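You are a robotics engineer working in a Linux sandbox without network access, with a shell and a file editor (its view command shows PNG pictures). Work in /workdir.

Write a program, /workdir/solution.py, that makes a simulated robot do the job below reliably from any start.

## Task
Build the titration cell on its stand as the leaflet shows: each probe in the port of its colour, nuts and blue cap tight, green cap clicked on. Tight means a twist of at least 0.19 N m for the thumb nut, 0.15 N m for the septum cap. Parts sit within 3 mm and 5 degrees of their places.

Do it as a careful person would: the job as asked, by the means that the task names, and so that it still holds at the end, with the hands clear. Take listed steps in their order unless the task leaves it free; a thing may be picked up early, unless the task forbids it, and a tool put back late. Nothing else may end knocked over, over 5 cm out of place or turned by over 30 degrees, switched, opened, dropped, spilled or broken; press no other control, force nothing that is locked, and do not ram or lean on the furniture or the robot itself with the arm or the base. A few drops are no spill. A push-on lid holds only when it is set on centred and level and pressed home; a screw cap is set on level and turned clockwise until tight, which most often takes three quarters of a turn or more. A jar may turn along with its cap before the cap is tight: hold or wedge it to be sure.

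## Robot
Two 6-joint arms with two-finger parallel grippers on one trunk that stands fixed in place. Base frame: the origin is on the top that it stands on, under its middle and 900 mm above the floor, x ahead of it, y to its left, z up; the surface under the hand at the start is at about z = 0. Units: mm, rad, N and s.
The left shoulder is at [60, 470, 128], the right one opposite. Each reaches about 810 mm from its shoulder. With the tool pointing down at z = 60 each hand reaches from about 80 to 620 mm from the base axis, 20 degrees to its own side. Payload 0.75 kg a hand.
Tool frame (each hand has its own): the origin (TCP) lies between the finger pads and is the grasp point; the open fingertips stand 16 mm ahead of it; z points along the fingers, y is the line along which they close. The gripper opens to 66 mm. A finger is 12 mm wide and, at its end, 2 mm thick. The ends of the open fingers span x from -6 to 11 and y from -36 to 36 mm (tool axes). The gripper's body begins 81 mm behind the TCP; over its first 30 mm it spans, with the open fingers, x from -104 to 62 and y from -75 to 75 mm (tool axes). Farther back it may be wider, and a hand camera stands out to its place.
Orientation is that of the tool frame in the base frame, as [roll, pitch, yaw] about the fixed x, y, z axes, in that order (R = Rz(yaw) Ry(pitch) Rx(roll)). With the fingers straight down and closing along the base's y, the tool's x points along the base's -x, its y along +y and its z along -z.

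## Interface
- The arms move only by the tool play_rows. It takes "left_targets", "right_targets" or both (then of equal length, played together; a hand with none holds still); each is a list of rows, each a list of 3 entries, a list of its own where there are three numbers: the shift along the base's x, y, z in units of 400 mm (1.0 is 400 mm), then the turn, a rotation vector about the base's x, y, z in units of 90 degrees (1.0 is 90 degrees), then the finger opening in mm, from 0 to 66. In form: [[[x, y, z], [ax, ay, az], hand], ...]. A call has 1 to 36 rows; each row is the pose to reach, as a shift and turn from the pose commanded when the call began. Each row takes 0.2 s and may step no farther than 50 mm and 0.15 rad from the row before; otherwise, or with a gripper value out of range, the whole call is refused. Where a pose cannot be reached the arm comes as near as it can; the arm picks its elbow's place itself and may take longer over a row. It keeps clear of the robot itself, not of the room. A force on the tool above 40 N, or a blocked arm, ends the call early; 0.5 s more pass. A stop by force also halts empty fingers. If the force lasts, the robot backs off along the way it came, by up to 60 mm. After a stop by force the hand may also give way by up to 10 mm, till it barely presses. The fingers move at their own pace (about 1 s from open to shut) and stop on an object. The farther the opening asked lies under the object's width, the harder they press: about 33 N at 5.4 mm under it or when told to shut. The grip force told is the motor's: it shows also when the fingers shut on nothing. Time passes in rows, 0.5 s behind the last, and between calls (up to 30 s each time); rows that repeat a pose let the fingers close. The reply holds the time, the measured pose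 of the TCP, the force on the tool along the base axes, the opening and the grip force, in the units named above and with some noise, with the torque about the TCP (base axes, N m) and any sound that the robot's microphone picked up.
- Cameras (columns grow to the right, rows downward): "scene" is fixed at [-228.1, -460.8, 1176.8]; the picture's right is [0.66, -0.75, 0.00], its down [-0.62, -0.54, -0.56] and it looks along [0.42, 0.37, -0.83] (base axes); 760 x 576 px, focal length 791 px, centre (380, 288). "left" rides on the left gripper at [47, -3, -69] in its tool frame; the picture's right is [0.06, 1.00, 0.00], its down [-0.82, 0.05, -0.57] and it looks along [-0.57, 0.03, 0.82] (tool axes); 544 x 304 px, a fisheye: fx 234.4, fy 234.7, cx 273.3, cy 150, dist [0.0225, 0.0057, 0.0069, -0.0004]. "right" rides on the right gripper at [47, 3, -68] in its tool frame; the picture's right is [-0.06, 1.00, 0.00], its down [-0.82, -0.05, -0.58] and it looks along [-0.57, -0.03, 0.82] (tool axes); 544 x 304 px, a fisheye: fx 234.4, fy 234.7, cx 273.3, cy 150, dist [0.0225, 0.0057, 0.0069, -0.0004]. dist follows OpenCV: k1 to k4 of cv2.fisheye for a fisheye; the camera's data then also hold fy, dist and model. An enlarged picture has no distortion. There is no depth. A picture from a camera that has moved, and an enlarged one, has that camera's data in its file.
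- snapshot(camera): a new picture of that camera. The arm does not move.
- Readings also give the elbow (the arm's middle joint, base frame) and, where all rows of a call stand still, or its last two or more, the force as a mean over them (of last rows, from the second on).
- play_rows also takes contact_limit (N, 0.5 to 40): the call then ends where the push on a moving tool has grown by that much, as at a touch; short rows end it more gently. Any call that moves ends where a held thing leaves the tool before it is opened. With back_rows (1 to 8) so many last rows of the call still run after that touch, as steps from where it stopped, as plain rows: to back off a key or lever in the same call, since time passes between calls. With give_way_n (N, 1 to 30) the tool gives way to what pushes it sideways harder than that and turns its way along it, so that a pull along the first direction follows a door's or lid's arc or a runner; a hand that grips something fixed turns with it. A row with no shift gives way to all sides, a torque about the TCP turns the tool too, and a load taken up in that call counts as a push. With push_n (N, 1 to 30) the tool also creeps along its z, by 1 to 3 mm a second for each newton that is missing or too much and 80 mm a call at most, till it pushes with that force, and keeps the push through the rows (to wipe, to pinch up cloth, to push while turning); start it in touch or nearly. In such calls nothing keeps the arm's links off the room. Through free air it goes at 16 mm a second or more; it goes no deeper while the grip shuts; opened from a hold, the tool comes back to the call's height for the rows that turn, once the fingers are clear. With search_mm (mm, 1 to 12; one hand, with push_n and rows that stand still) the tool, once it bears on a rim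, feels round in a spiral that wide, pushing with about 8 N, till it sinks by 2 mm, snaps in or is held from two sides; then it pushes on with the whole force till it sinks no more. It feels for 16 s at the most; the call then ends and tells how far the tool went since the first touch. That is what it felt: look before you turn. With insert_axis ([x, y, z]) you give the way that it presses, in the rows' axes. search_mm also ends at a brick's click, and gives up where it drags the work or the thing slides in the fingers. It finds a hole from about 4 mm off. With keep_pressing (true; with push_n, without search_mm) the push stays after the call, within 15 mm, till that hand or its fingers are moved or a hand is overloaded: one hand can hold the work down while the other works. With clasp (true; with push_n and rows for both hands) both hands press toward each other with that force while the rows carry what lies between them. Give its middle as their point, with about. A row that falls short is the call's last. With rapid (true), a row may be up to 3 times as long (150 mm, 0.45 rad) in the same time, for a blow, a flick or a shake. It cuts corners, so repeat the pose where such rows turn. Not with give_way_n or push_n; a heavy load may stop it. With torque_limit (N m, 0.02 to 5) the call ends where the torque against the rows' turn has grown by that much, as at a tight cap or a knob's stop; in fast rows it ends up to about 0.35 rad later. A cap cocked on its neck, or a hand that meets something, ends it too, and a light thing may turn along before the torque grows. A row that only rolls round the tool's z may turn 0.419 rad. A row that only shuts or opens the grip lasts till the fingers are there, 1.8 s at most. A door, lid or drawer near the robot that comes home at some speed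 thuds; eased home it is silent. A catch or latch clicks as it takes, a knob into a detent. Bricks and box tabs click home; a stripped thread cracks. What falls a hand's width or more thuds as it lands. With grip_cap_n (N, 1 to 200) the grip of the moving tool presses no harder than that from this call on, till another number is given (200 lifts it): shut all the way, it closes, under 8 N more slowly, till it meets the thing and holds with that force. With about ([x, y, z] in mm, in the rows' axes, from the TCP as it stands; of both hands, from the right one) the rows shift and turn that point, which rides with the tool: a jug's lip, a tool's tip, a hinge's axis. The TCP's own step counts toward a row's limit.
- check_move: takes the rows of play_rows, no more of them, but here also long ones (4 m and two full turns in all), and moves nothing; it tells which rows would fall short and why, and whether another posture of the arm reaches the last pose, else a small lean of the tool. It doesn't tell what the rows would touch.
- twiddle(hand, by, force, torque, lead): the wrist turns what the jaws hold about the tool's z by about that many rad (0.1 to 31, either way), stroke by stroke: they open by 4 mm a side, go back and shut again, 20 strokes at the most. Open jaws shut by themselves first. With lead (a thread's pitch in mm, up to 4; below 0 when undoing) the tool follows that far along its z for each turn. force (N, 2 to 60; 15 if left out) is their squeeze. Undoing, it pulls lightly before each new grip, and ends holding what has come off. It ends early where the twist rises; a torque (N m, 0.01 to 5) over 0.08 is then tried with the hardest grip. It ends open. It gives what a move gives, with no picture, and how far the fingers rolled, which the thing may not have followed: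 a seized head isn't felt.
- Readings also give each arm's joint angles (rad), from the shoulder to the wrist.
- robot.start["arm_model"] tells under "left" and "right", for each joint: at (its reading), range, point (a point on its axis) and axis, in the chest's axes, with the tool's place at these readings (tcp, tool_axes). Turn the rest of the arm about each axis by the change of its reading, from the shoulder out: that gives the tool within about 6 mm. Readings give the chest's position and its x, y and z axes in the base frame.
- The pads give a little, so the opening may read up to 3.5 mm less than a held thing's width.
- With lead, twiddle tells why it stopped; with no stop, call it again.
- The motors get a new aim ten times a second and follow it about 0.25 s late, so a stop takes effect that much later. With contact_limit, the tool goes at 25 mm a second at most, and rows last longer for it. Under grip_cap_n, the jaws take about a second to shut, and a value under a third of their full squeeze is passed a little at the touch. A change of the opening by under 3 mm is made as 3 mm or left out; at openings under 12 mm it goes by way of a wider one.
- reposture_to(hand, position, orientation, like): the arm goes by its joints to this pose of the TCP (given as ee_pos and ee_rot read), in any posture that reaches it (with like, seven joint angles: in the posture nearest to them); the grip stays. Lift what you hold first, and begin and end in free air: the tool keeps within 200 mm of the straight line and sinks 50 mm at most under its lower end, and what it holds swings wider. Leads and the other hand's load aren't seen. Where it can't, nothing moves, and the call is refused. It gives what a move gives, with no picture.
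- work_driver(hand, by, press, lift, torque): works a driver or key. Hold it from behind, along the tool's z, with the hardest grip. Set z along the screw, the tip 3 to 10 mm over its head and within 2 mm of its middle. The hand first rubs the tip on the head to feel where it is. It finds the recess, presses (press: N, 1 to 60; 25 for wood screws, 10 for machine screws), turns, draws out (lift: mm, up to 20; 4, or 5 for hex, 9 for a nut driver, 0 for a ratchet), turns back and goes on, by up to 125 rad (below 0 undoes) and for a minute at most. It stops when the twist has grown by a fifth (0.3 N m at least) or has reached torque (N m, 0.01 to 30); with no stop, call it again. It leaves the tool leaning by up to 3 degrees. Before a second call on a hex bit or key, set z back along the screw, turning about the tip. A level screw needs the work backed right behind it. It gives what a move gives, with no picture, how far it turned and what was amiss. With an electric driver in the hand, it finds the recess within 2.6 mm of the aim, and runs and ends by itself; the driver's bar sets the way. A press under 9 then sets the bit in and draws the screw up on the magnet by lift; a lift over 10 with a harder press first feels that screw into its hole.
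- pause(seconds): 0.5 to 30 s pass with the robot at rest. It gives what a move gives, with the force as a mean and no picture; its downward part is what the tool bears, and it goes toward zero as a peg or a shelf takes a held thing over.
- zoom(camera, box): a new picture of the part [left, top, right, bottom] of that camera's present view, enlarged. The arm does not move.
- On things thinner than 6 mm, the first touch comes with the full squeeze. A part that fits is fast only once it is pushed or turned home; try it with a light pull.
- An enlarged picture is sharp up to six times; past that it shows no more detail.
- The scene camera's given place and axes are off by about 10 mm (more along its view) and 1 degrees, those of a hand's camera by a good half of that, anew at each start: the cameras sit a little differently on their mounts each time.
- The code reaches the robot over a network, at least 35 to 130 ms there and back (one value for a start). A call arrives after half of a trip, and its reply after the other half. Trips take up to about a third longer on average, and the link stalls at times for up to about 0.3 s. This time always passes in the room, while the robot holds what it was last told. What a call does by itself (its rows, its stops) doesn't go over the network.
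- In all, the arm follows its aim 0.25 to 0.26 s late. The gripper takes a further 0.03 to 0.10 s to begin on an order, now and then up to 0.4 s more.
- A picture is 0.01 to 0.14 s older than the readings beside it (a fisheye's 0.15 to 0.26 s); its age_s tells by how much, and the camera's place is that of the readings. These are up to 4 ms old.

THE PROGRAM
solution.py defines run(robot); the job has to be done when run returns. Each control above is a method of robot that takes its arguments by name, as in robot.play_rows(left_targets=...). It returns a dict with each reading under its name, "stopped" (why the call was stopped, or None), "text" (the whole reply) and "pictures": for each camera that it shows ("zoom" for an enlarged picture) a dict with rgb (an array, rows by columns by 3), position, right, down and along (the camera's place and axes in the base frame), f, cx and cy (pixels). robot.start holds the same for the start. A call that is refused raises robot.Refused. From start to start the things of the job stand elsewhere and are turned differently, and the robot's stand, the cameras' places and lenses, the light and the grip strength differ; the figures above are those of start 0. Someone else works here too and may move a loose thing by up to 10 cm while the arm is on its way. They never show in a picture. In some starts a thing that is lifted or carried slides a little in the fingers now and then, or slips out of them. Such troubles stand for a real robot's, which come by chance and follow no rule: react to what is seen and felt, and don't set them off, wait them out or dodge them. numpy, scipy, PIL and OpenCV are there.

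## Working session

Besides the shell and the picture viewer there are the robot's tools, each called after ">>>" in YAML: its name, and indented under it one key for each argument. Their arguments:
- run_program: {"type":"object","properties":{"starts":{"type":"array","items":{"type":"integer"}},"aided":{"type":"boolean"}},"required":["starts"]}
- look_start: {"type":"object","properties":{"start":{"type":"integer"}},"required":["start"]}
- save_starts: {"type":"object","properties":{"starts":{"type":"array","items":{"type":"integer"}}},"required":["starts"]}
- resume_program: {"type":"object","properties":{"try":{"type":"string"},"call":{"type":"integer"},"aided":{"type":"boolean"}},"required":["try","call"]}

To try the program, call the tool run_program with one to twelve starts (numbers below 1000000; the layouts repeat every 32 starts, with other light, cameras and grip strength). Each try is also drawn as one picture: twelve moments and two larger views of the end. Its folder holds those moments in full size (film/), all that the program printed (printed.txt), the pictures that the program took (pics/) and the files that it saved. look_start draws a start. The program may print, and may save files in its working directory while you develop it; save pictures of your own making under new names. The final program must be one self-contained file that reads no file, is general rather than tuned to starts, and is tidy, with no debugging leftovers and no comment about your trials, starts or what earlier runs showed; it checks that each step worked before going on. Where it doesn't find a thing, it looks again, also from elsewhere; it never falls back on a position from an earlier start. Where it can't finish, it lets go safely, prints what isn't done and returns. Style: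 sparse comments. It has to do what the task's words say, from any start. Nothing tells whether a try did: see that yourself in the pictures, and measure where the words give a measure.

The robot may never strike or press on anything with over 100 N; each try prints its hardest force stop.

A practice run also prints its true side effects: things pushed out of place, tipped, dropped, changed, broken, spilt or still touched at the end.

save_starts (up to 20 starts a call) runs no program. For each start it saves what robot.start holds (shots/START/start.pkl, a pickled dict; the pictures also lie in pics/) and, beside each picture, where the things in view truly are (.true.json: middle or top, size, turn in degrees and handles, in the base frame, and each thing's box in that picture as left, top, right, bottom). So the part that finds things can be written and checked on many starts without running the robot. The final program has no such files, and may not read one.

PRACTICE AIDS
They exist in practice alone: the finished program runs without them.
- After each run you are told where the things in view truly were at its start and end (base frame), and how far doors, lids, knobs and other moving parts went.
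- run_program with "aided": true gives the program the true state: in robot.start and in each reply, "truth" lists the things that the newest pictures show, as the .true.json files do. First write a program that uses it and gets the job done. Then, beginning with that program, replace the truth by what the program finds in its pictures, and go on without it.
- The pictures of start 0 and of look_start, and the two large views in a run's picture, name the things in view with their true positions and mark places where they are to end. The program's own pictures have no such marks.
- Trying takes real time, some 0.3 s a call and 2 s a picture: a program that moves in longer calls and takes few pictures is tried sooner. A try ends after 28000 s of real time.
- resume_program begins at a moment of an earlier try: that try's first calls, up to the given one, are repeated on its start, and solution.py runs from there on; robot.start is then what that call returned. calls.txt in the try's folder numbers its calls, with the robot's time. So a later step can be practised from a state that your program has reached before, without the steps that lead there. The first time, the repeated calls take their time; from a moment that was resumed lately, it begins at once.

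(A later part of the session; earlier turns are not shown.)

>>> resume_program:
  try: "018_start17"
  call: 102
  aided: true

```text
start 17: the program ran to its end; ended at 210 s after 14 calls; force stops 0; side effects: none; picture: runs/021_start17/film.png
truly, at the start (base frame, mm): cell stirrer stand middle [646.0, 14.0, 77.0], turned 2.0 degrees; centring ring middle [390.0, -155.0, 8.0], turned -38.0 degrees; glass titration cell middle [724.0, -181.0, 41.0], turned 43.0 degrees; stirring cross middle [397.0, -1.0, 6.0], turned 56.0 degrees; seal ring middle [692.0, -381.0, 6.0], turned -107.0 degrees; cell head middle [406.0, -414.0, 16.0], turned -41.0 degrees; rubber septum middle [534.0, 336.0, 11.0], turned 38.0 degrees; drying tube middle [430.0, 220.0, 101.0], turned 90.0 degrees; platinum electrode middle [430.0, 320.0, 67.0], turned 90.0 degrees; dosing tip middle [430.0, 270.0, 63.0], turned 90.0 degrees; drain tube middle [430.0, 170.0, 63.0], turned 90.0 degrees; thumb nut middle [221.0, 225.0, 9.0], turned 45.0 degrees; thumb nut middle [459.0, -11.0, 9.0], turned -65.0 degrees; thumb nut middle [511.0, 125.0, 13.0], turned -103.0 degrees; septum cap middle [568.0, 473.0, 11.0], turned -162.0 degrees; vent cap middle [315.0, 326.0, 10.0], turned -88.0 degrees
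truly, at the end (base frame, mm): cell stirrer stand middle [489.0, -116.0, 77.0], turned 9.0 degrees; centring ring middle [561.0, -481.0, 8.0], turned -93.0 degrees; glass titration cell middle [724.0, -181.0, 41.0], turned 43.0 degrees; stirring cross middle [397.0, -1.0, 6.0], turned 56.0 degrees; seal ring middle [692.0, -381.0, 6.0], turned -107.0 degrees; cell head middle [406.0, -414.0, 16.0], turned -41.0 degrees; rubber septum middle [534.0, 336.0, 11.0], turned 38.0 degrees; drying tube middle [430.0, 220.0, 101.0], turned 90.0 degrees; platinum electrode middle [430.0, 320.0, 67.0], turned 90.0 degrees; dosing tip middle [430.0, 270.0, 63.0], turned 90.0 degrees; drain tube middle [430.0, 170.0, 63.0], turned 90.0 degrees; thumb nut middle [221.0, 225.0, 9.0], turned 45.0 degrees; thumb nut middle [546.0, -354.0, 9.0], turned -97.0 degrees; thumb nut middle [511.0, 125.0, 13.0], turned -103.0 degrees; septum cap middle [568.0, 473.0, 11.0], turned -162.0 degrees; vent cap middle [315.0, 326.0, 10.0], turned -88.0 degrees
tilt 23.18000086150845
([576.0, -47.0, 77.0], 6.0, 0, [0.0, 153.0])
20 0 moved 11.2 z 0.0 pitch 24.9 F -20.2 -6.2 w 5.8 ([568.0, -53.0, 77.0], 6.0, 0, [0.0, 153.0])
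40 0 moved 30.8 z 0.7 pitch 25.1 F -18.7 -6.0 w 5.8 ([554.0, -64.0, 77.0], 7.0, 0, [0.0, 153.0])
60 0 moved 51.0 z 1.1 pitch 24.9 F -19.3 -6.3 w 5.8 ([539.0, -76.0, 77.0], 8.0, 0, [0.0, 153.0])
80 0 moved 70.0 z 1.8 pitch 25.4 F -19.2 -4.7 w 5.8 ([525.0, -87.0, 77.0], 8.0, 0, [0.0, 153.0])
100 0 moved 89.9 z 2.4 pitch 25.3 F -18.1 -6.0 w 5.8 ([511.0, -99.0, 77.0], 9.0, 0, [0.0, 153.0])
120 0 moved 109.4 z 2.7 pitch 25.6 F -16.8 -5.0 w 5.7 ([497.0, -110.0, 77.0], 9.0, 0, [0.0, 153.0])
stopped in row 6 (right hand): the held thing left the tool; the commanded pose is now the measured one
```

```bash
cd /workdir && wc -l src/*.py && cat src/00_geom.py src/10_shapes.py src/15_parts.py
```

```text
   100 src/00_geom.py
   150 src/10_shapes.py
    76 src/15_parts.py
   168 src/20_vision.py
   124 src/25_robot.py
    89 src/30_belief.py
   327 src/35_world.py
   184 src/40_arm.py
   474 src/45_plan.py
   490 src/50_job.py
     8 src/90_run.py
  2190 total
"""Builds the titration cell. Units: mm, rad, N. A twist is (rotation, shift)."""
from collections import namedtuple
from contextlib import suppress
from dataclasses import dataclass, replace
from functools import cache
from itertools import islice, product, takewhile

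import cv2
import numpy as np
from scipy.spatial import ConvexHull
from scipy.spatial.transform import Rotation

cv2.setNumThreads(1)
DEG = np.pi / 180
EX, EY, EZ = np.eye(3)
norm = np.linalg.norm


class Trouble(Exception):
    """A step did not work."""


# ---------------------------------------------------------------- geometry

def unit(v):
    return v / np.maximum(norm(v, axis=-1, keepdims=True), 1e-12)


def dot(a, b):
    return (a * b).sum(-1)


def cross(a, b):
    return a[..., [1, 2, 0]] * b[..., [2, 0, 1]] - a[..., [2, 0, 1]] * b[..., [1, 2, 0]]


def wrap(angle):
    return (angle + np.pi) % (2 * np.pi) - np.pi


def polar(radius, angle, z=0.0):
    return np.array([radius * np.cos(angle), radius * np.sin(angle), z])


def pose(shift=(0, 0, 0), turn=None):
    T = np.eye(4)
    T[:3, 3] = shift
    if turn is not None:
        T[:3, :3] = cv2.Rodrigues(np.asarray(turn, float))[0]
    return T


def rot(turn):
    return pose(turn=turn)


def exp(twist):
    return pose(twist[3:], twist[:3])


def log(T):
    return np.concatenate([Rotation.from_matrix(T[:3, :3]).as_rotvec(), T[:3, 3]])


def inv(T):
    out = np.eye(4)
    out[:3, :3] = T[:3, :3].T
    out[:3, 3] = -T[:3, 3] @ T[:3, :3]
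    return out


def carry(T, points):
    return np.asarray(points) @ T[:3, :3].T + T[:3, 3]


def adjoint(T):
    x, y, z = T[:3, 3]
    out = np.zeros((6, 6))
    out[:3, :3] = out[3:, 3:] = T[:3, :3]
    out[3:, :3] = np.array([[0, -z, y], [z, 0, -x], [-y, x, 0]]) @ T[:3, :3]
    return out


def angle_between(a, b):
    return np.arccos(np.clip(unit(a) @ unit(b), -1, 1))


def swing(a, b):
    """The shortest turn that takes direction a to direction b."""
    return unit(cross(a, b)) * angle_between(a, b)


def yaw_of(T):
    return np.arctan2(T[1, 0], T[0, 0])


def thin(count, most):
    return np.linspace(0, count - 1, min(count, most)).round().astype(int)


# ---------------------------------------------------------------- shapes

def tint(r, g, b, enough):
    """Colour step from outside to inside of an edge, scaled so that 1 is a clear edge."""
    return np.array([r, g, b]) / enough


RED, ORANGE = tint(1, -.5, -.5, .09), tint(1, -.2, -.8, .09)
YELLOW, GREEN = tint(.55, .45, -1, .09), tint(-.8, 1, -.2, .06)
BLUE, BEIGE = tint(-.7, -.3, 1, .07), tint(.55, .45, -1, .016)
BLACK, GREY = tint(-1, -1, -1, .27), tint(-1, -1, -1, .15)
STEEL, SLATE = tint(-1, -.9, -.5, .1), tint(-1, -.8, .6, .06)
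WHITE, GLASS = tint(1, 1, 1, .07), tint(-1, .85, 0, .02)


def circle(radius, z, at=(0, 0), n=48):
    a = np.arange(n) * 2 * np.pi / n
    return np.c_[at[0] + radius * np.cos(a), at[1] + radius * np.sin(a), np.full(n, float(z))]


def rim(radius, z, colour, at=(0, 0), out=(1, 0), faces=((0, 1), (0, -1))):
    """Edge samples of a circle, by default a painted one. Directions are (outward, upward)."""
    n = int(np.clip(radius * 3, 16, 96))
    radial = circle(1, 0, n=n)
    out, n1, n2 = (unit(radial * r + EZ * up) for r, up in (out, *faces))
    return np.stack([circle(radius, z, at, n), cross(EZ, radial) * 8 * radius / n, out, n1, n2,
                     np.tile(colour, (n, 1))], 1)


class Solid:
    """A convex body, perhaps with a bore. Each edge sample holds its point, its stretch of
    the edge, the outward direction, the normals of its two faces and its colour step."""

    def __init__(self, corners, colour=None, rough=None, bore=0, lip=(0, 0), at=(0, 0)):
        self.corners = np.array(corners if rough is None else rough, float)
        self.colour, self.bore, self.at = colour, bore, np.array(at)
        self.hull = ConvexHull(self.corners)
        self.planes = np.unique(self.hull.equations.round(5), axis=0)
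        self.low, self.high = self.corners.min(0), self.corners.max(0)
        self.middle = (self.low + self.high) / 2
        self.radius = norm(self.corners - self.middle, axis=1).max()
        self.edges = np.zeros((0, 6, 3))
        if colour is not None:
            self.edges = np.concatenate([self.sample_edges(ConvexHull(corners)), *self.lips(lip)])

    def sample_edges(self, hull):
        face = np.repeat(np.arange(len(hull.simplices)), 3)
        side = np.tile(np.arange(3), len(hull.simplices))
        other = hull.neighbors[face, side]
        n1, n2 = hull.equations[face, :3], hull.equations[other, :3]
        a, b = (hull.points[hull.simplices[face, (side + k) % 3]] for k in (1, 2))
        rows = np.flatnonzero((face < other) & (dot(n1, n2) < 1 - 1e-6))
        count = np.ceil(norm(b - a, axis=1)[rows] / np.clip(self.radius / 16, 1.2, 12))
        share = np.concatenate([(np.arange(c) + .5) / c for c in count])[:, None]
        i = np.repeat(rows, count.astype(int))
        stretch = (b - a)[i] / np.repeat(count, count.astype(int))[:, None]
        return np.stack([a[i] + share * (b - a)[i], stretch, unit(n1 + n2)[i],
                         n1[i], n2[i], np.tile(self.colour, (len(i), 1))], 1)

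    def lips(self, bevels):
        """The edges of the bore's bevels at its lower and upper end."""
        return [rim(self.bore + wider, z, self.colour, self.at, np.add(*faces), faces)
                for end, up, bevel in zip((self.low[2], self.high[2]), (-1, 1), bevels) if self.bore
                for wider, z, *faces in ((0, end - up * bevel, (-1, 0), (-1, up)),
                                         (bevel, end, (-1, up), (0, up)))]

    def hides(self, points, eye, grow, behind=False):
        """Which lines from the points to the eye pass through the body."""
        ray = eye - points
        depth = points @ self.planes[:, :3].T + self.planes[:, 3] - grow
        rate = ray @ self.planes[:, :3].T
        t = -depth / np.where(abs(rate) < 1e-9, 1e-9, rate)
        enter = np.maximum(np.where(rate < 0, t, -9).max(1), np.where(behind, -9, 0))
        leave = np.minimum(np.where(rate >= 0, t, 9).min(1), 1)
        hit = enter < leave
        if self.bore:
            ends = [norm(points[:, :2] + ray[:, :2] * t[:, None] - self.at, axis=1)
                    for t in (enter, leave)]
            hit &= np.maximum(*ends) > self.bore - grow + (grow < 0) * .6
        return hit

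    def distance(self, points):
        """How far the points lie outside the body (at least), below zero inside it."""
        out = (points @ self.planes[:, :3].T + self.planes[:, 3]).max(1)
        return np.maximum(out, self.bore - norm(points[:, :2] - self.at, axis=1)) if self.bore else out

    def surface(self, step):
        out = []
        for a, b, c in self.corners[self.hull.simplices]:
            n = int(max(norm(a - b), norm(b - c), norm(c - a)) / step * 1.5) + 1
            i, j = np.nonzero(np.add.outer(np.arange(n + 1), np.arange(n + 1)) <= n)
            out.append(a + np.outer(i / n, b - a) + np.outer(j / n, c - a))
        out = np.vstack([self.corners, *out])
        if self.bore:
            out = out[norm(out[:, :2] - self.at, axis=1) > self.bore]
        return out[np.unique((out / step).round(), axis=0, return_index=True)[1]]


def lathe(profile, colour=None, at=(0, 0), **more):
    fine, rough = (np.vstack([circle(r, z, at, n) for r, z in profile])
                   for n in (48, 24 if profile[0][0] > 20 else 12))
    return Solid(fine, colour, rough, at=at, **more)


def drum(radius, z0, z1, bevel, colour=None, **more):
    return lathe([(radius - bevel, z0), (radius, z0 + bevel), (radius, z1 - bevel),
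                  (radius - bevel, z1)], colour, **more)


def block(xs, ys, zs, colour=None, bevel=0.0, place=np.eye(4)):
    corners = np.array(list(product(xs, ys, zs)), float)
    inward = np.sign(corners.mean(0) - corners) * bevel
    return Solid(carry(place, np.vstack([corners + inward * (1 - e) for e in np.eye(3)])), colour)


class Shape:
    """Solids and painted edges. turn is the angle after which it looks alike (0: round)."""

    def __init__(self, solids, marks=(), turn=0.0, trim=None):
        self.solids, self.turn = solids, turn
        self.edges = np.concatenate([s.edges for s in solids] + list(marks))
        if trim:
            self.edges = self.edges[trim(self.edges[:, 0])]
        self.corners = np.vstack([s.corners for s in solids])
        self.middle = (self.corners.min(0) + self.corners.max(0)) / 2
        self.radius = norm(self.corners - self.middle, axis=1).max()
        self.width, self.height = 2 * self.corners[:, 0].max(), self.corners[:, 2].max()

    @cache
    def surface(self, step):
        return np.vstack([solid.surface(step) for solid in self.solids])

    def distance(self, points):
        return np.min([solid.distance(points) for solid in self.solids], axis=0)

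    def outline(self, eye, most):
        """Visible edge points, the normals of their planes of sight, their colour steps."""
        point, along, out, n1, n2, colour = self.edges.transpose(1, 0, 2)
        sight = unit(eye - point)
        keep = np.flatnonzero(dot(n1, sight) * dot(n2, sight) < 0)
        length = np.cumsum(norm(cross(along[keep], sight[keep]), axis=1))
        keep = keep[np.unique(np.searchsorted(length, np.linspace(0, length[-1:].sum(), most)[1:-1]))] \
            if len(keep) else keep
        for solid in self.solids:
            alike = (colour[keep] == solid.colour).all(1) & (dot(n1[keep], n2[keep]) > -.99)
            keep = keep[~solid.hides(point[keep], eye, -.35, alike)]
        normal = unit(cross(along[keep], sight[keep]))
        return point[keep], normal * np.sign(dot(normal, out[keep]))[:, None], colour[keep]


# ---------------------------------------------------------------- the parts

DECK, HEAD_HEIGHT, ROD_TOP, PLATE, RACK_TOP = 36.0, 125.0, 153.0, 14.4, 74.5
RODS = [polar(66, a * DEG)[:2] for a in (90, 210, 330)]
PORTS = {name: polar(30, a * DEG)[:2] for name, a in
         (("electrode", 45), ("drying tube", 135), ("dosing tip", 225), ("drain tube", 315))}
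SLOTS = {"drain tube": (-75, 80, 8), "drying tube": (-25, 80, 61),
         "dosing tip": (25, 80, 8), "electrode": (75, 80, 8)}


def stand_shape():
    solids = [block((-80, 80), (-85, 85), (0, DECK), BEIGE, 3.8),
              lathe([(46.2, DECK), (46.2, DECK + 6)], SLATE, bore=39.2, lip=(0, 2))]
    solids += [lathe([(3, DECK), (3, ROD_TOP - 2), (1.8, ROD_TOP)], STEEL, at) for at in RODS]
    return Shape(solids, turn=2 * np.pi)


def head_shape():
    plan = np.array([carry(rot(a * DEG * EZ), [x, y, 0])[:2] for a in (0, 120, 240)
                     for x, y in ((3.2, 77.6), (-3.2, 77.6), (8.6, 74.4), (-8.6, 74.4), (0, -53))])
    plate = Solid([(x, y, z) for x, y in plan for z in (0, PLATE)], GREY)
    marks = []
    for at, colour, inner in zip(PORTS.values(), (BLUE, GREEN, YELLOW, RED), (7.5, 8.5, 6, 6)):
        marks += [rim(inner + 4, PLATE, colour, at), rim(inner, PLATE, colour, at, (-1, 0))]
    return Shape([plate, drum(10.5, PLATE - 1, 32, .8)], marks, 2 * np.pi)


def rack_shape():
    legs = [block((x - 3.8, x + 3.8), (60.3, 99.7), (3, 60), GREY) for x in (-101, 101)]
    return Shape([block((-125, 125), (-110, 110), (0, 3), GREY),
                  block((-104.8, 104.8), (60.3, 99.7), (59, RACK_TOP), GREY, 1), *legs], turn=2 * np.pi)


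def glass_shape(colour):
    return Shape([lathe([(29.2, 19), (47.2, 40), (47.2, 81.3)], colour),
                  lathe([(29.2, 0), (29.2, 19)], colour)])


def cross_shape():
    turns = np.eye(4), rot(EZ * np.pi / 2)
    return Shape([block((-18.3, 18.3), (-4.3, 4.3), (9.5, 11.5), WHITE, .9, T) for T in turns]
                 + [block((-19, 19), (-5, 5), (0, 9), None, 1, T) for T in turns], turn=np.pi / 2)


def tube_probe(colour):
    return Shape([lathe([(7.05, 66), (7.05, 108.5), (5.55, 110)], colour), drum(2, 0, 66, .5)])


def drying_tube_shape():
    solids = [lathe([(12.1, 16.2), (12.1, 26.7)], GREEN), lathe([(12.1, 26.7), (12.1, 67)], ORANGE),
              drum(12, 66.8, 71, .1), drum(8.7, 71, 80, .5), drum(6.5, 0, 16, .5)]
    return Shape(solids, [rim(12.1, z, colour, out=(0, 1), faces=((1, 0), (-1, 0)))
                          for z, colour in ((26.7, GREEN), (66.9, ORANGE))])


SHAPES = {
    "stand": stand_shape(),
    "rack": rack_shape(),
    "head": head_shape(),
    "seal ring": Shape([drum(50, 7, 12, .6, ORANGE, bore=39), drum(42.6, 0, 7, .6, ORANGE, bore=39)]),
    "centring ring": Shape([drum(38.8, 0, 16, 1, BLACK, bore=30.65, lip=(1.45, 1.45))]),
    "glass": glass_shape(GLASS),
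    "blue cap": Shape([drum(15.65, 0, 21.2, 1, BLUE)], [rim(5.4, 21.2, BLACK)]),
    "green cap": Shape([lathe([(12, 0), (12.4, .5), (12.4, 13.3), (10.6, 15.1)], GREEN),
                        drum(3, 15, 19, .8, GREEN)]),
    "septum": Shape([drum(9.7, 6.1, 14, .7, RED), drum(6.1, 0, 6.1, 1.1, RED)]),
    "nut": Shape([drum(13.2, 6, 17, .85, BLACK), drum(7, 0, 6, .3)], [rim(3.3, 17, BLACK)]),
    "cross": cross_shape(),
    "drain tube": tube_probe(RED),
    "dosing tip": tube_probe(YELLOW),
    "electrode": Shape([lathe([(8, 66), (8, 107), (6.9, 108.1)], BLUE), drum(4.8, 108, 118, .8),
                        drum(5, 0, 66, .5)]),
    "drying tube": drying_tube_shape(),
}
```

```bash
cd /workdir && cat src/20_vision.py src/25_robot.py src/30_belief.py
```

```text
# ---------------------------------------------------------------- pictures

def balance_of(rgb):
    """Gains that turn the table, the most common bright surface, grey."""
    pixels = cv2.blur(rgb, (5, 5))[::4, ::4].reshape(-1, 3).astype(float) + 1
    level = pixels.mean(1)
    pixels = pixels[(level > np.percentile(level, 55)) & (pixels.max(1) < 252)]
    return 1 / np.median(pixels / pixels.mean(1, keepdims=True), axis=0)


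class Picture:
    def __init__(self, data, balance):
        axes = np.array([data["right"], data["down"], data["along"]]).T
        self.stated = pose(data["position"], Rotation.from_matrix(axes).as_rotvec())
        self.f = data["f"]
        self.centre = np.array([data["cx"], data["cy"]]) - .5
        self.size = np.array(data["rgb"].shape[1::-1])
        image = data["rgb"].astype(np.float32) * balance.astype(np.float32)
        self.levels = [cv2.GaussianBlur(image, (0, 0), .6)]
        for _ in range(4):
            self.levels.append(cv2.pyrDown(self.levels[-1]))

    def pixel(self, points):
        return points[..., :2] / np.maximum(points[..., 2:], 1) * self.f + self.centre

    def inside(self, uv, border=3):
        return ((uv > border) & (uv < self.size - border)).all(-1)

    def sample(self, uv, level=0):
        grid = (uv.reshape(len(uv), -1, 2) / 2 ** level).astype(np.float32, copy=False)
        out = cv2.remap(self.levels[level], grid, None, cv2.INTER_LINEAR,
                        borderMode=cv2.BORDER_REPLICATE)
        return out.reshape(*uv.shape[:-1], 3)

    def project(self, T, points, normals):
        """Pixels, outward picture normals and pixels per mm of edge points."""
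        points, normals = carry(T, points), (normals @ T[:3, :3].T)[:, :2]
        length = np.maximum(norm(normals, axis=1), 1e-6)
        return self.pixel(points), normals / length[:, None], self.f / np.maximum(points[:, 2], 1) / length

    def support(self, uv, normals, colours, gap):
        """How clearly (-1 to 1) each edge shows at each of its places uv[edge, place]."""
        level = int(np.clip(np.log2(gap), 0, 4))
        across = (normals[:, None] * gap).astype(np.float32)
        inner, outer = self.sample(uv - across, level), self.sample(uv + across, level)
        step = ((inner - outer) @ colours[:, :, None].astype(np.float32))[..., 0]
        return np.clip(step / (2 * (inner[..., 1] + outer[..., 1]) + 40), -1, 1)

    def find_edges(self, uv, normals, colours, reach):
        """Offsets along the normals to the best edges, and their strengths."""
        offsets = np.arange(-reach - 2, reach + 2.1, .5)
        line = uv[:, None] + normals[:, None] * offsets[:, None]
        along = normals[:, None, ::-1] * (1, -1)
        profile = sum(self.sample(line + along * k) for k in (-1.2, 0, 1.2)) / 3
        step = ((profile[:, :-4] - profile[:, 4:]) @ colours[:, :, None])[..., 0]
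        step /= 2 * profile.mean((1, 2))[:, None] + 20
        left, middle, right = step[:, :-2], step[:, 1:-1], step[:, 2:]
        offsets = offsets[3:-3]
        strength = np.where((middle >= left) & (middle > right), middle, 0).clip(0)
        best = np.arange(len(uv)), (np.sqrt(strength) * np.exp(-.7 * (offsets / reach) ** 2)).argmax(1)
        bend = np.minimum(left - 2 * middle + right, -1e-9)[best]
        return offsets[best[1]] + np.clip(.25 * (left - right)[best] / bend, -.5, .5), strength[best]


def in_view(picture, T, points, blockers):
    """Which points of a thing at T (camera frame) show in the picture."""
    points = carry(T, points)
    seen = picture.inside(picture.pixel(points)) & (points[:, 2] > 15)
    length = dot(points, points)

    def passes(body, place, grow):
        middle = carry(place, body.middle)
        miss = points * np.clip(points @ middle / length, 0, 1)[:, None] - middle
        return seen & (dot(miss, miss) < (body.radius + grow) ** 2)

    for shape, place, grow in blockers:
        if seen.any() and passes(shape, place, grow).any():
            back = inv(place)
            for solid in shape.solids:
                near = passes(solid, place, grow)
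                if near.any():
                    seen[near] = ~solid.hides(carry(back, points[near]), back[:3, 3], grow)
    return seen


class Match:
    """Fit of a shape to a picture, from a guess T (camera frame) with covariance spread."""

    def __init__(self, picture, shape, T, spread, blockers):
        self.picture, self.shape, self.guess, self.blockers = picture, shape, T, blockers
        self.spread = spread + np.diag([1e-10] * 3 + [1e-6] * 3)
        self.prior = np.linalg.inv(self.spread)
        self.twist, self.info = np.zeros(6), np.zeros((6, 6))
        self.score = self.shown = self.count = self.surprise = 0
        if not self.gather():
            return
        reach = self.shift()
        for k in range(6):
            if k in (0, 3) and not self.gather():
                return
            self.refine(max(1.5, reach * .62 ** k))
        self.surprise = self.twist @ self.prior @ self.twist

    @property
    def T(self):
        return self.guess @ exp(self.twist)

    def gather(self):
        edges = self.shape.outline(inv(self.T)[:3, 3], 260)
        seen = in_view(self.picture, self.T, edges[0], self.blockers)
        self.points, self.normals, self.colours = (e[seen] for e in edges)
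        self.count, self.shown = seen.sum(), seen.sum() / max(len(seen), 1)
        return self.count >= 12

    def lay_out(self):
        uv, normals, scale = self.picture.project(self.T, self.points, self.normals)
        return uv, normals, scale, np.c_[cross(self.points, self.normals), self.normals] * scale[:, None]

    def shift(self):
        """Slides the outline over the picture, in several sizes or turns if these are in doubt.
        Returns how far its edges may still be off."""
        uv, normals, _, J = self.lay_out()
        slide = np.linalg.solve(normals.T @ normals + np.eye(2) * .01, normals.T @ J)
        root = np.linalg.cholesky(self.spread)
        _, doubts, modes = np.linalg.svd((J - normals @ slide) @ root / np.sqrt(len(J)), full_matrices=False)
        count = min(int(doubts[0] / 1.5), 4)
        mode = root @ modes[0] * (count > 0)
        doubts[0] /= 2 * count + 1
        reach, spread = np.clip(2.5 * norm(doubts), 2.5, 9), self.spread - np.outer(mode, mode) * .9
        cover = slide @ spread @ slide.T + np.eye(2) * .5
        span = np.minimum(3.5 * np.sqrt(np.diag(cover)), 110)
        if span.max() < 5 and not count:
            return max(reach, span.max())
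        gap = np.clip(span.max() / 14, 1.3, min(4, np.ptp(uv, axis=0).max() / 7 + 1.3))
        gap = max(gap, doubts[0]) if count else gap
        steps = [np.arange(-(s // gap), s // gap + 1) * gap for s in span]
        grid = np.stack(np.meshgrid(*steps), -1).reshape(-1, 2)
        i, weight, best = thin(len(uv), 70), np.linalg.inv(cover), -np.inf
        for k in np.arange(-count, count + 1) * 2.8 / (count + .5):
            uv, normals, _ = self.picture.project(self.guess @ exp(mode * k), self.points[i], self.normals[i])
            score = self.picture.support(uv[:, None] + grid, normals, self.colours[i], gap).mean(0)
            score -= .008 * (dot(grid @ weight, grid) + k * k)
            if score.max() > best:
                best, self.twist = score.max(), mode * k + spread @ slide.T @ weight @ grid[score.argmax()]
        return max(reach, 1.5 * gap)

    def refine(self, reach):
        uv, normals, scale, J = self.lay_out()
        offset, strength = self.picture.find_edges(uv, normals, self.colours, reach)
        noise = np.hypot(max(.25, reach / 6), .1 * scale)
        trust = np.clip(strength, 0, 1) * (strength > .3) / noise ** 2 * min(1, 24 / len(uv))
        # A seventh unknown takes up that edges show a little outside or inside their places.
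        J = np.c_[J, np.hypot(.2, .08 * scale)]
        prior = np.eye(7)
        prior[:6, :6] = self.prior
        step = np.zeros(7)
        for k in range(5):
            miss = offset - J @ step
            weight = trust / (1 + (miss / np.maximum(2 * noise, reach / (k + 1))) ** 2) ** 2
            H = J.T @ (J * weight[:, None])
            step = np.linalg.solve(H + prior, J.T @ (weight * offset) - prior[:, :6] @ self.twist)
        self.twist = self.twist + step[:6]
        self.info = H[:6, :6] - np.outer(H[6, :6], H[6, :6]) / (H[6, 6] + 1)
        self.miss = (offset - J @ step) / scale
        self.fits = np.clip(strength / .7, 0, 1) * (abs(offset - J @ step) < np.maximum(.8, .4 * scale))
        self.score = self.fits.mean()


# ---------------------------------------------------------------- the robot's build

SIDES = {"left": 1, "right": -1}
SIGNS = {"left": np.array([-1, 1, 1, -1, 1, -1]), "right": np.ones(6)}
AXES = np.array([EZ, EY, EY, EZ, EY, EZ])
LINKS = np.array([(0, 0, 0), (0, 0, 0), (59.55, 0, 300), (0, 0, 200), (0, 0, 100), (0, 0, 199.8)])
# The joints' range for the left arm. The robot's body limits the waist; a straight wrist is singular.
LOWEST = np.array([-1.335, -1.7, .5, -2.5, .2, -2.95])
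HIGHEST = np.array([1.13, 1.19, 3.0, 2.5, 2.1, 2.95])
SPARE = np.array([.025, .1, .1, .1, .14, .15])
DOWN = np.diag([-1.0, 1, -1, 1])
TIP = 16.0


def shoulder(side):
    return np.array([60.0, 470.0 * SIDES[side], 128.0])


def chain(side, q):
    frames, T = [], pose(shoulder(side))
    for link, axis, angle in zip(LINKS, AXES, q):
        T = T @ pose(link, axis * angle)
        frames.append(T)
    return np.array(frames)


def joint_twists(frames, about=np.zeros(3)):
    axes = (frames[:, :3, :3] @ AXES[:, :, None])[..., 0]
    return np.vstack([axes.T, cross(axes, about - frames[:, :3, 3]).T])


def gravity_load(frames):
    """The torque (N m) that the arm's own weight puts on each joint."""
    load = np.zeros(6)
    for link, at, newtons in ((1, (20, 0, 200), 8), (2, (0, 0, 150), 6), (5, (-8, 0, -130), 9)):
        load[:link + 1] -= joint_twists(frames, carry(frames[link], at))[5, :link + 1] * newtons / 1000
    return load


def solve_joints(side, T):
    """Joint angles with the elbow up, or None out of reach."""
    x, y, z = carry(T, [0, 0, -LINKS[5, 2]]) - shoulder(side)
    upper, fore, crook = norm(LINKS[2]), 300.0, np.arctan2(LINKS[2, 0], LINKS[2, 2])
    bend = (x * x + y * y + z * z - upper ** 2 - fore ** 2) / (2 * upper * fore)
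    if abs(bend) >= 1:
        return None
    bend, waist = np.arccos(bend), np.arctan2(y, x)
    lean = np.arctan2(np.hypot(x, y), z) - np.arctan2(fore * np.sin(bend), upper + fore * np.cos(bend))
    R = (rot(EZ * waist) @ rot(EY * (lean + bend)))[:3, :3].T @ T[:3, :3]
    twist, pitch = np.arctan2(R[1, 2], R[0, 2]), np.arccos(np.clip(R[2, 2], -1, 1))
    roll = yaw_of((rot(EZ * twist) @ rot(EY * pitch))[:3, :3].T @ R)
    return np.array([waist, lean - crook, bend + crook, twist, pitch, roll])


def pose_miss(T, goal):
    """Turn and shift from T to goal, in the base's axes."""
    return np.concatenate([log(goal @ inv(T))[:3], goal[:3, 3] - T[:3, 3]])


def follow(side, q, goal, part=np.eye(4), any_yaw=False):
    """Joint angles near q that bring part, a pose in the tool frame, to goal."""
    scale = np.array([200, 200, 0 if any_yaw else 200, 1, 1, 1])
    for _ in range(3):
        frames = chain(side, q)
        T = frames[-1] @ part
        miss = pose_miss(T, goal)
        if any_yaw:
            miss[:3] = swing(T[:3, 2], goal[:3, 2])
        J = joint_twists(frames, T[:3, 3]) * scale[:, None]
        q = q + np.linalg.solve(J.T @ J + np.eye(6) * 9, J.T @ (miss * scale))
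    return q


def reach(side, place):
    return norm((place - shoulder(side))[..., :2], axis=-1)


def joint_travel(a, b):
    """About how far (mm) any part of the arm goes between two postures."""
    turn = b - a
    return norm(turn * (550, 450, 330, 200, 150, 110))


def posture(side, radius, bearing, z, tilt=0.0, roll=0.0):
    """Joint angles for a tool that leans outward from the shoulder by tilt."""
    place = shoulder(side) * (1, 1, 0) + polar(radius, bearing, z)
    return solve_joints(side, pose(place, EZ * bearing) @ rot(-EY * tilt) @ DOWN @ rot(EZ * roll))


def finger(width, side, back=-30):
    """A finger from its tip back to z = back."""
    tip = np.array([(x, y, TIP) for x in (-1.5, 8.6) for y in (-.12, 1.08)])
    root = np.array([(x, y, -30) for x in (-18.2, 18.4) for y in (4.6, 19.8)])
    corners = np.vstack([tip, tip + (root - tip) * (TIP - back) / (TIP + 30)])
    return (corners + EY * width / 2) * (1, side, 1)


def fingertips(width):
    return Shape([Solid(finger(width, side), BLACK) for side in (1, -1)], trim=lambda p: p[:, 2] > -22)


@cache
def finger_shapes(width):
    roots = [block((-28, 25), side * (width / 2 + np.array([6, 30])), (-82, -50)) for side in (1, -1)]
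    return Shape([Solid(finger(width, side, -52)) for side in (1, -1)] + roots)


def strut(a, b, radius):
    a, b = np.array(a, float), np.array(b, float)
    ends = np.vstack([circle(radius, z, n=8) for z in (0, norm(b - a))])
    return Solid(carry(pose(a, swing(EZ, b - a)), ends))


HAND = Shape([block((-29, 23), (-75, 75), (-104, -81)), block((-32, 36), (-40, 40), (-205, -100)),
              block((-104, -30), (-25, 25), (-152, -98)), block((22, 64), (-16, 16), (-112, -66))])
FOREARM = Shape([block((-28, 28), (-48, 48), (-30, 70)), block((-25, 25), (-34, 34), (70, 315))])
UPPER_ARM = Shape([block((-30, 30), (-55, 55), (-25, 60)), block((-20, 20), (-25, 25), (60, 270)),
                   block((-20, 85), (-42, 42), (270, 325))])
FOOT = Shape([lathe([(112, 0), (112, 22), (72, 45), (66, 180)], at=(8, 0)),
              block((-205, -60), (-48, 48), (0, 45))])
MAST = Shape([drum(48, 0, 75, 1, at=(8, 0)), strut((8, 0, 60), (-153, 5, 568), 26),
              strut((-153, 5, 568), (-105, 10, 690), 45), block((-160, -40), (-85, 95), (650, 740))])


# ---------------------------------------------------------------- what is believed

def spread(tilt=0.0, yaw=0.0, side=0.0, up=0.0):
    return np.array([tilt * DEG, tilt * DEG, yaw * DEG, side, side, up])


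class Belief:
    """One Kalman filter over the errors of the arms, the cameras and the places of all things."""
    SIZE = 200

    def __init__(self):
        self.P = np.zeros((self.SIZE, self.SIZE))
        self.members, self.used = [], 0

    def enrol(self, member, size):
        member.index = slice(self.used, self.used + size)
        self.used += size
        self.members.append(member)

    def relate(self, frame, thing):
        """The thing's pose in the frame, and how its error (own axes) hangs on the state."""
        T = thing.T
        J = adjoint(inv(T)) @ (thing.jacobian() - frame.jacobian())
        return inv(frame.T) @ T, J

    def correct(self, J, info, pull):
        """Takes in a measure of J x, in information form."""
        PJ = self.P @ J.T
        mix = np.linalg.inv(np.eye(len(J)) + info @ J @ PJ)
        change = PJ @ mix @ pull
        self.P -= PJ @ mix @ info @ PJ.T
        # Large corrections leave errors of second order behind.
        self.P = (self.P + self.P.T) / 2 + np.diag((.04 * change) ** 2)
        for member in self.members:
            member.nudge(change[member.index])

    def blend(self, index, rows, sigma=0.0):
        """Replaces the errors at index by rows @ state plus fresh noise."""
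        self.P[index] = rows @ self.P
        self.P[:, index] = self.P @ rows.T
        self.P[index, index] += np.diag(np.ones(len(rows)) * sigma ** 2)


class Ground:
    T, base = np.eye(4), None

    def jacobian(self):
        return np.zeros((6, Belief.SIZE))


GROUND = Ground()


class Frame:
    """An uncertain pose relative to a parent."""

    def __init__(self, belief, parent=GROUND, local=np.eye(4), sigma=0.0):
        self.belief = belief
        belief.enrol(self, 6)
        self.reset(parent, local, sigma)

    @property
    def T(self):
        return self.parent.T @ self.local

    def jacobian(self):
        J = self.parent.jacobian()
        J[:, self.index] += adjoint(self.T)
        return J

    def nudge(self, change):
        self.local = self.local @ exp(change)

    def loosen(self, sigma, keep=1.0):
        self.belief.blend(self.index, np.eye(Belief.SIZE)[self.index] * keep, sigma)

    def reset(self, parent, local, sigma):
        self.parent, self.local = parent, local
        self.loosen(sigma, 0.0)

    def attach(self, parent):
        self.local, J = self.belief.relate(parent, self)
        self.belief.blend(self.index, J)
        self.parent = parent

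    def rides_on(self, frame):
        return self.parent is frame or isinstance(self.parent, Frame) and self.parent.rides_on(frame)
```

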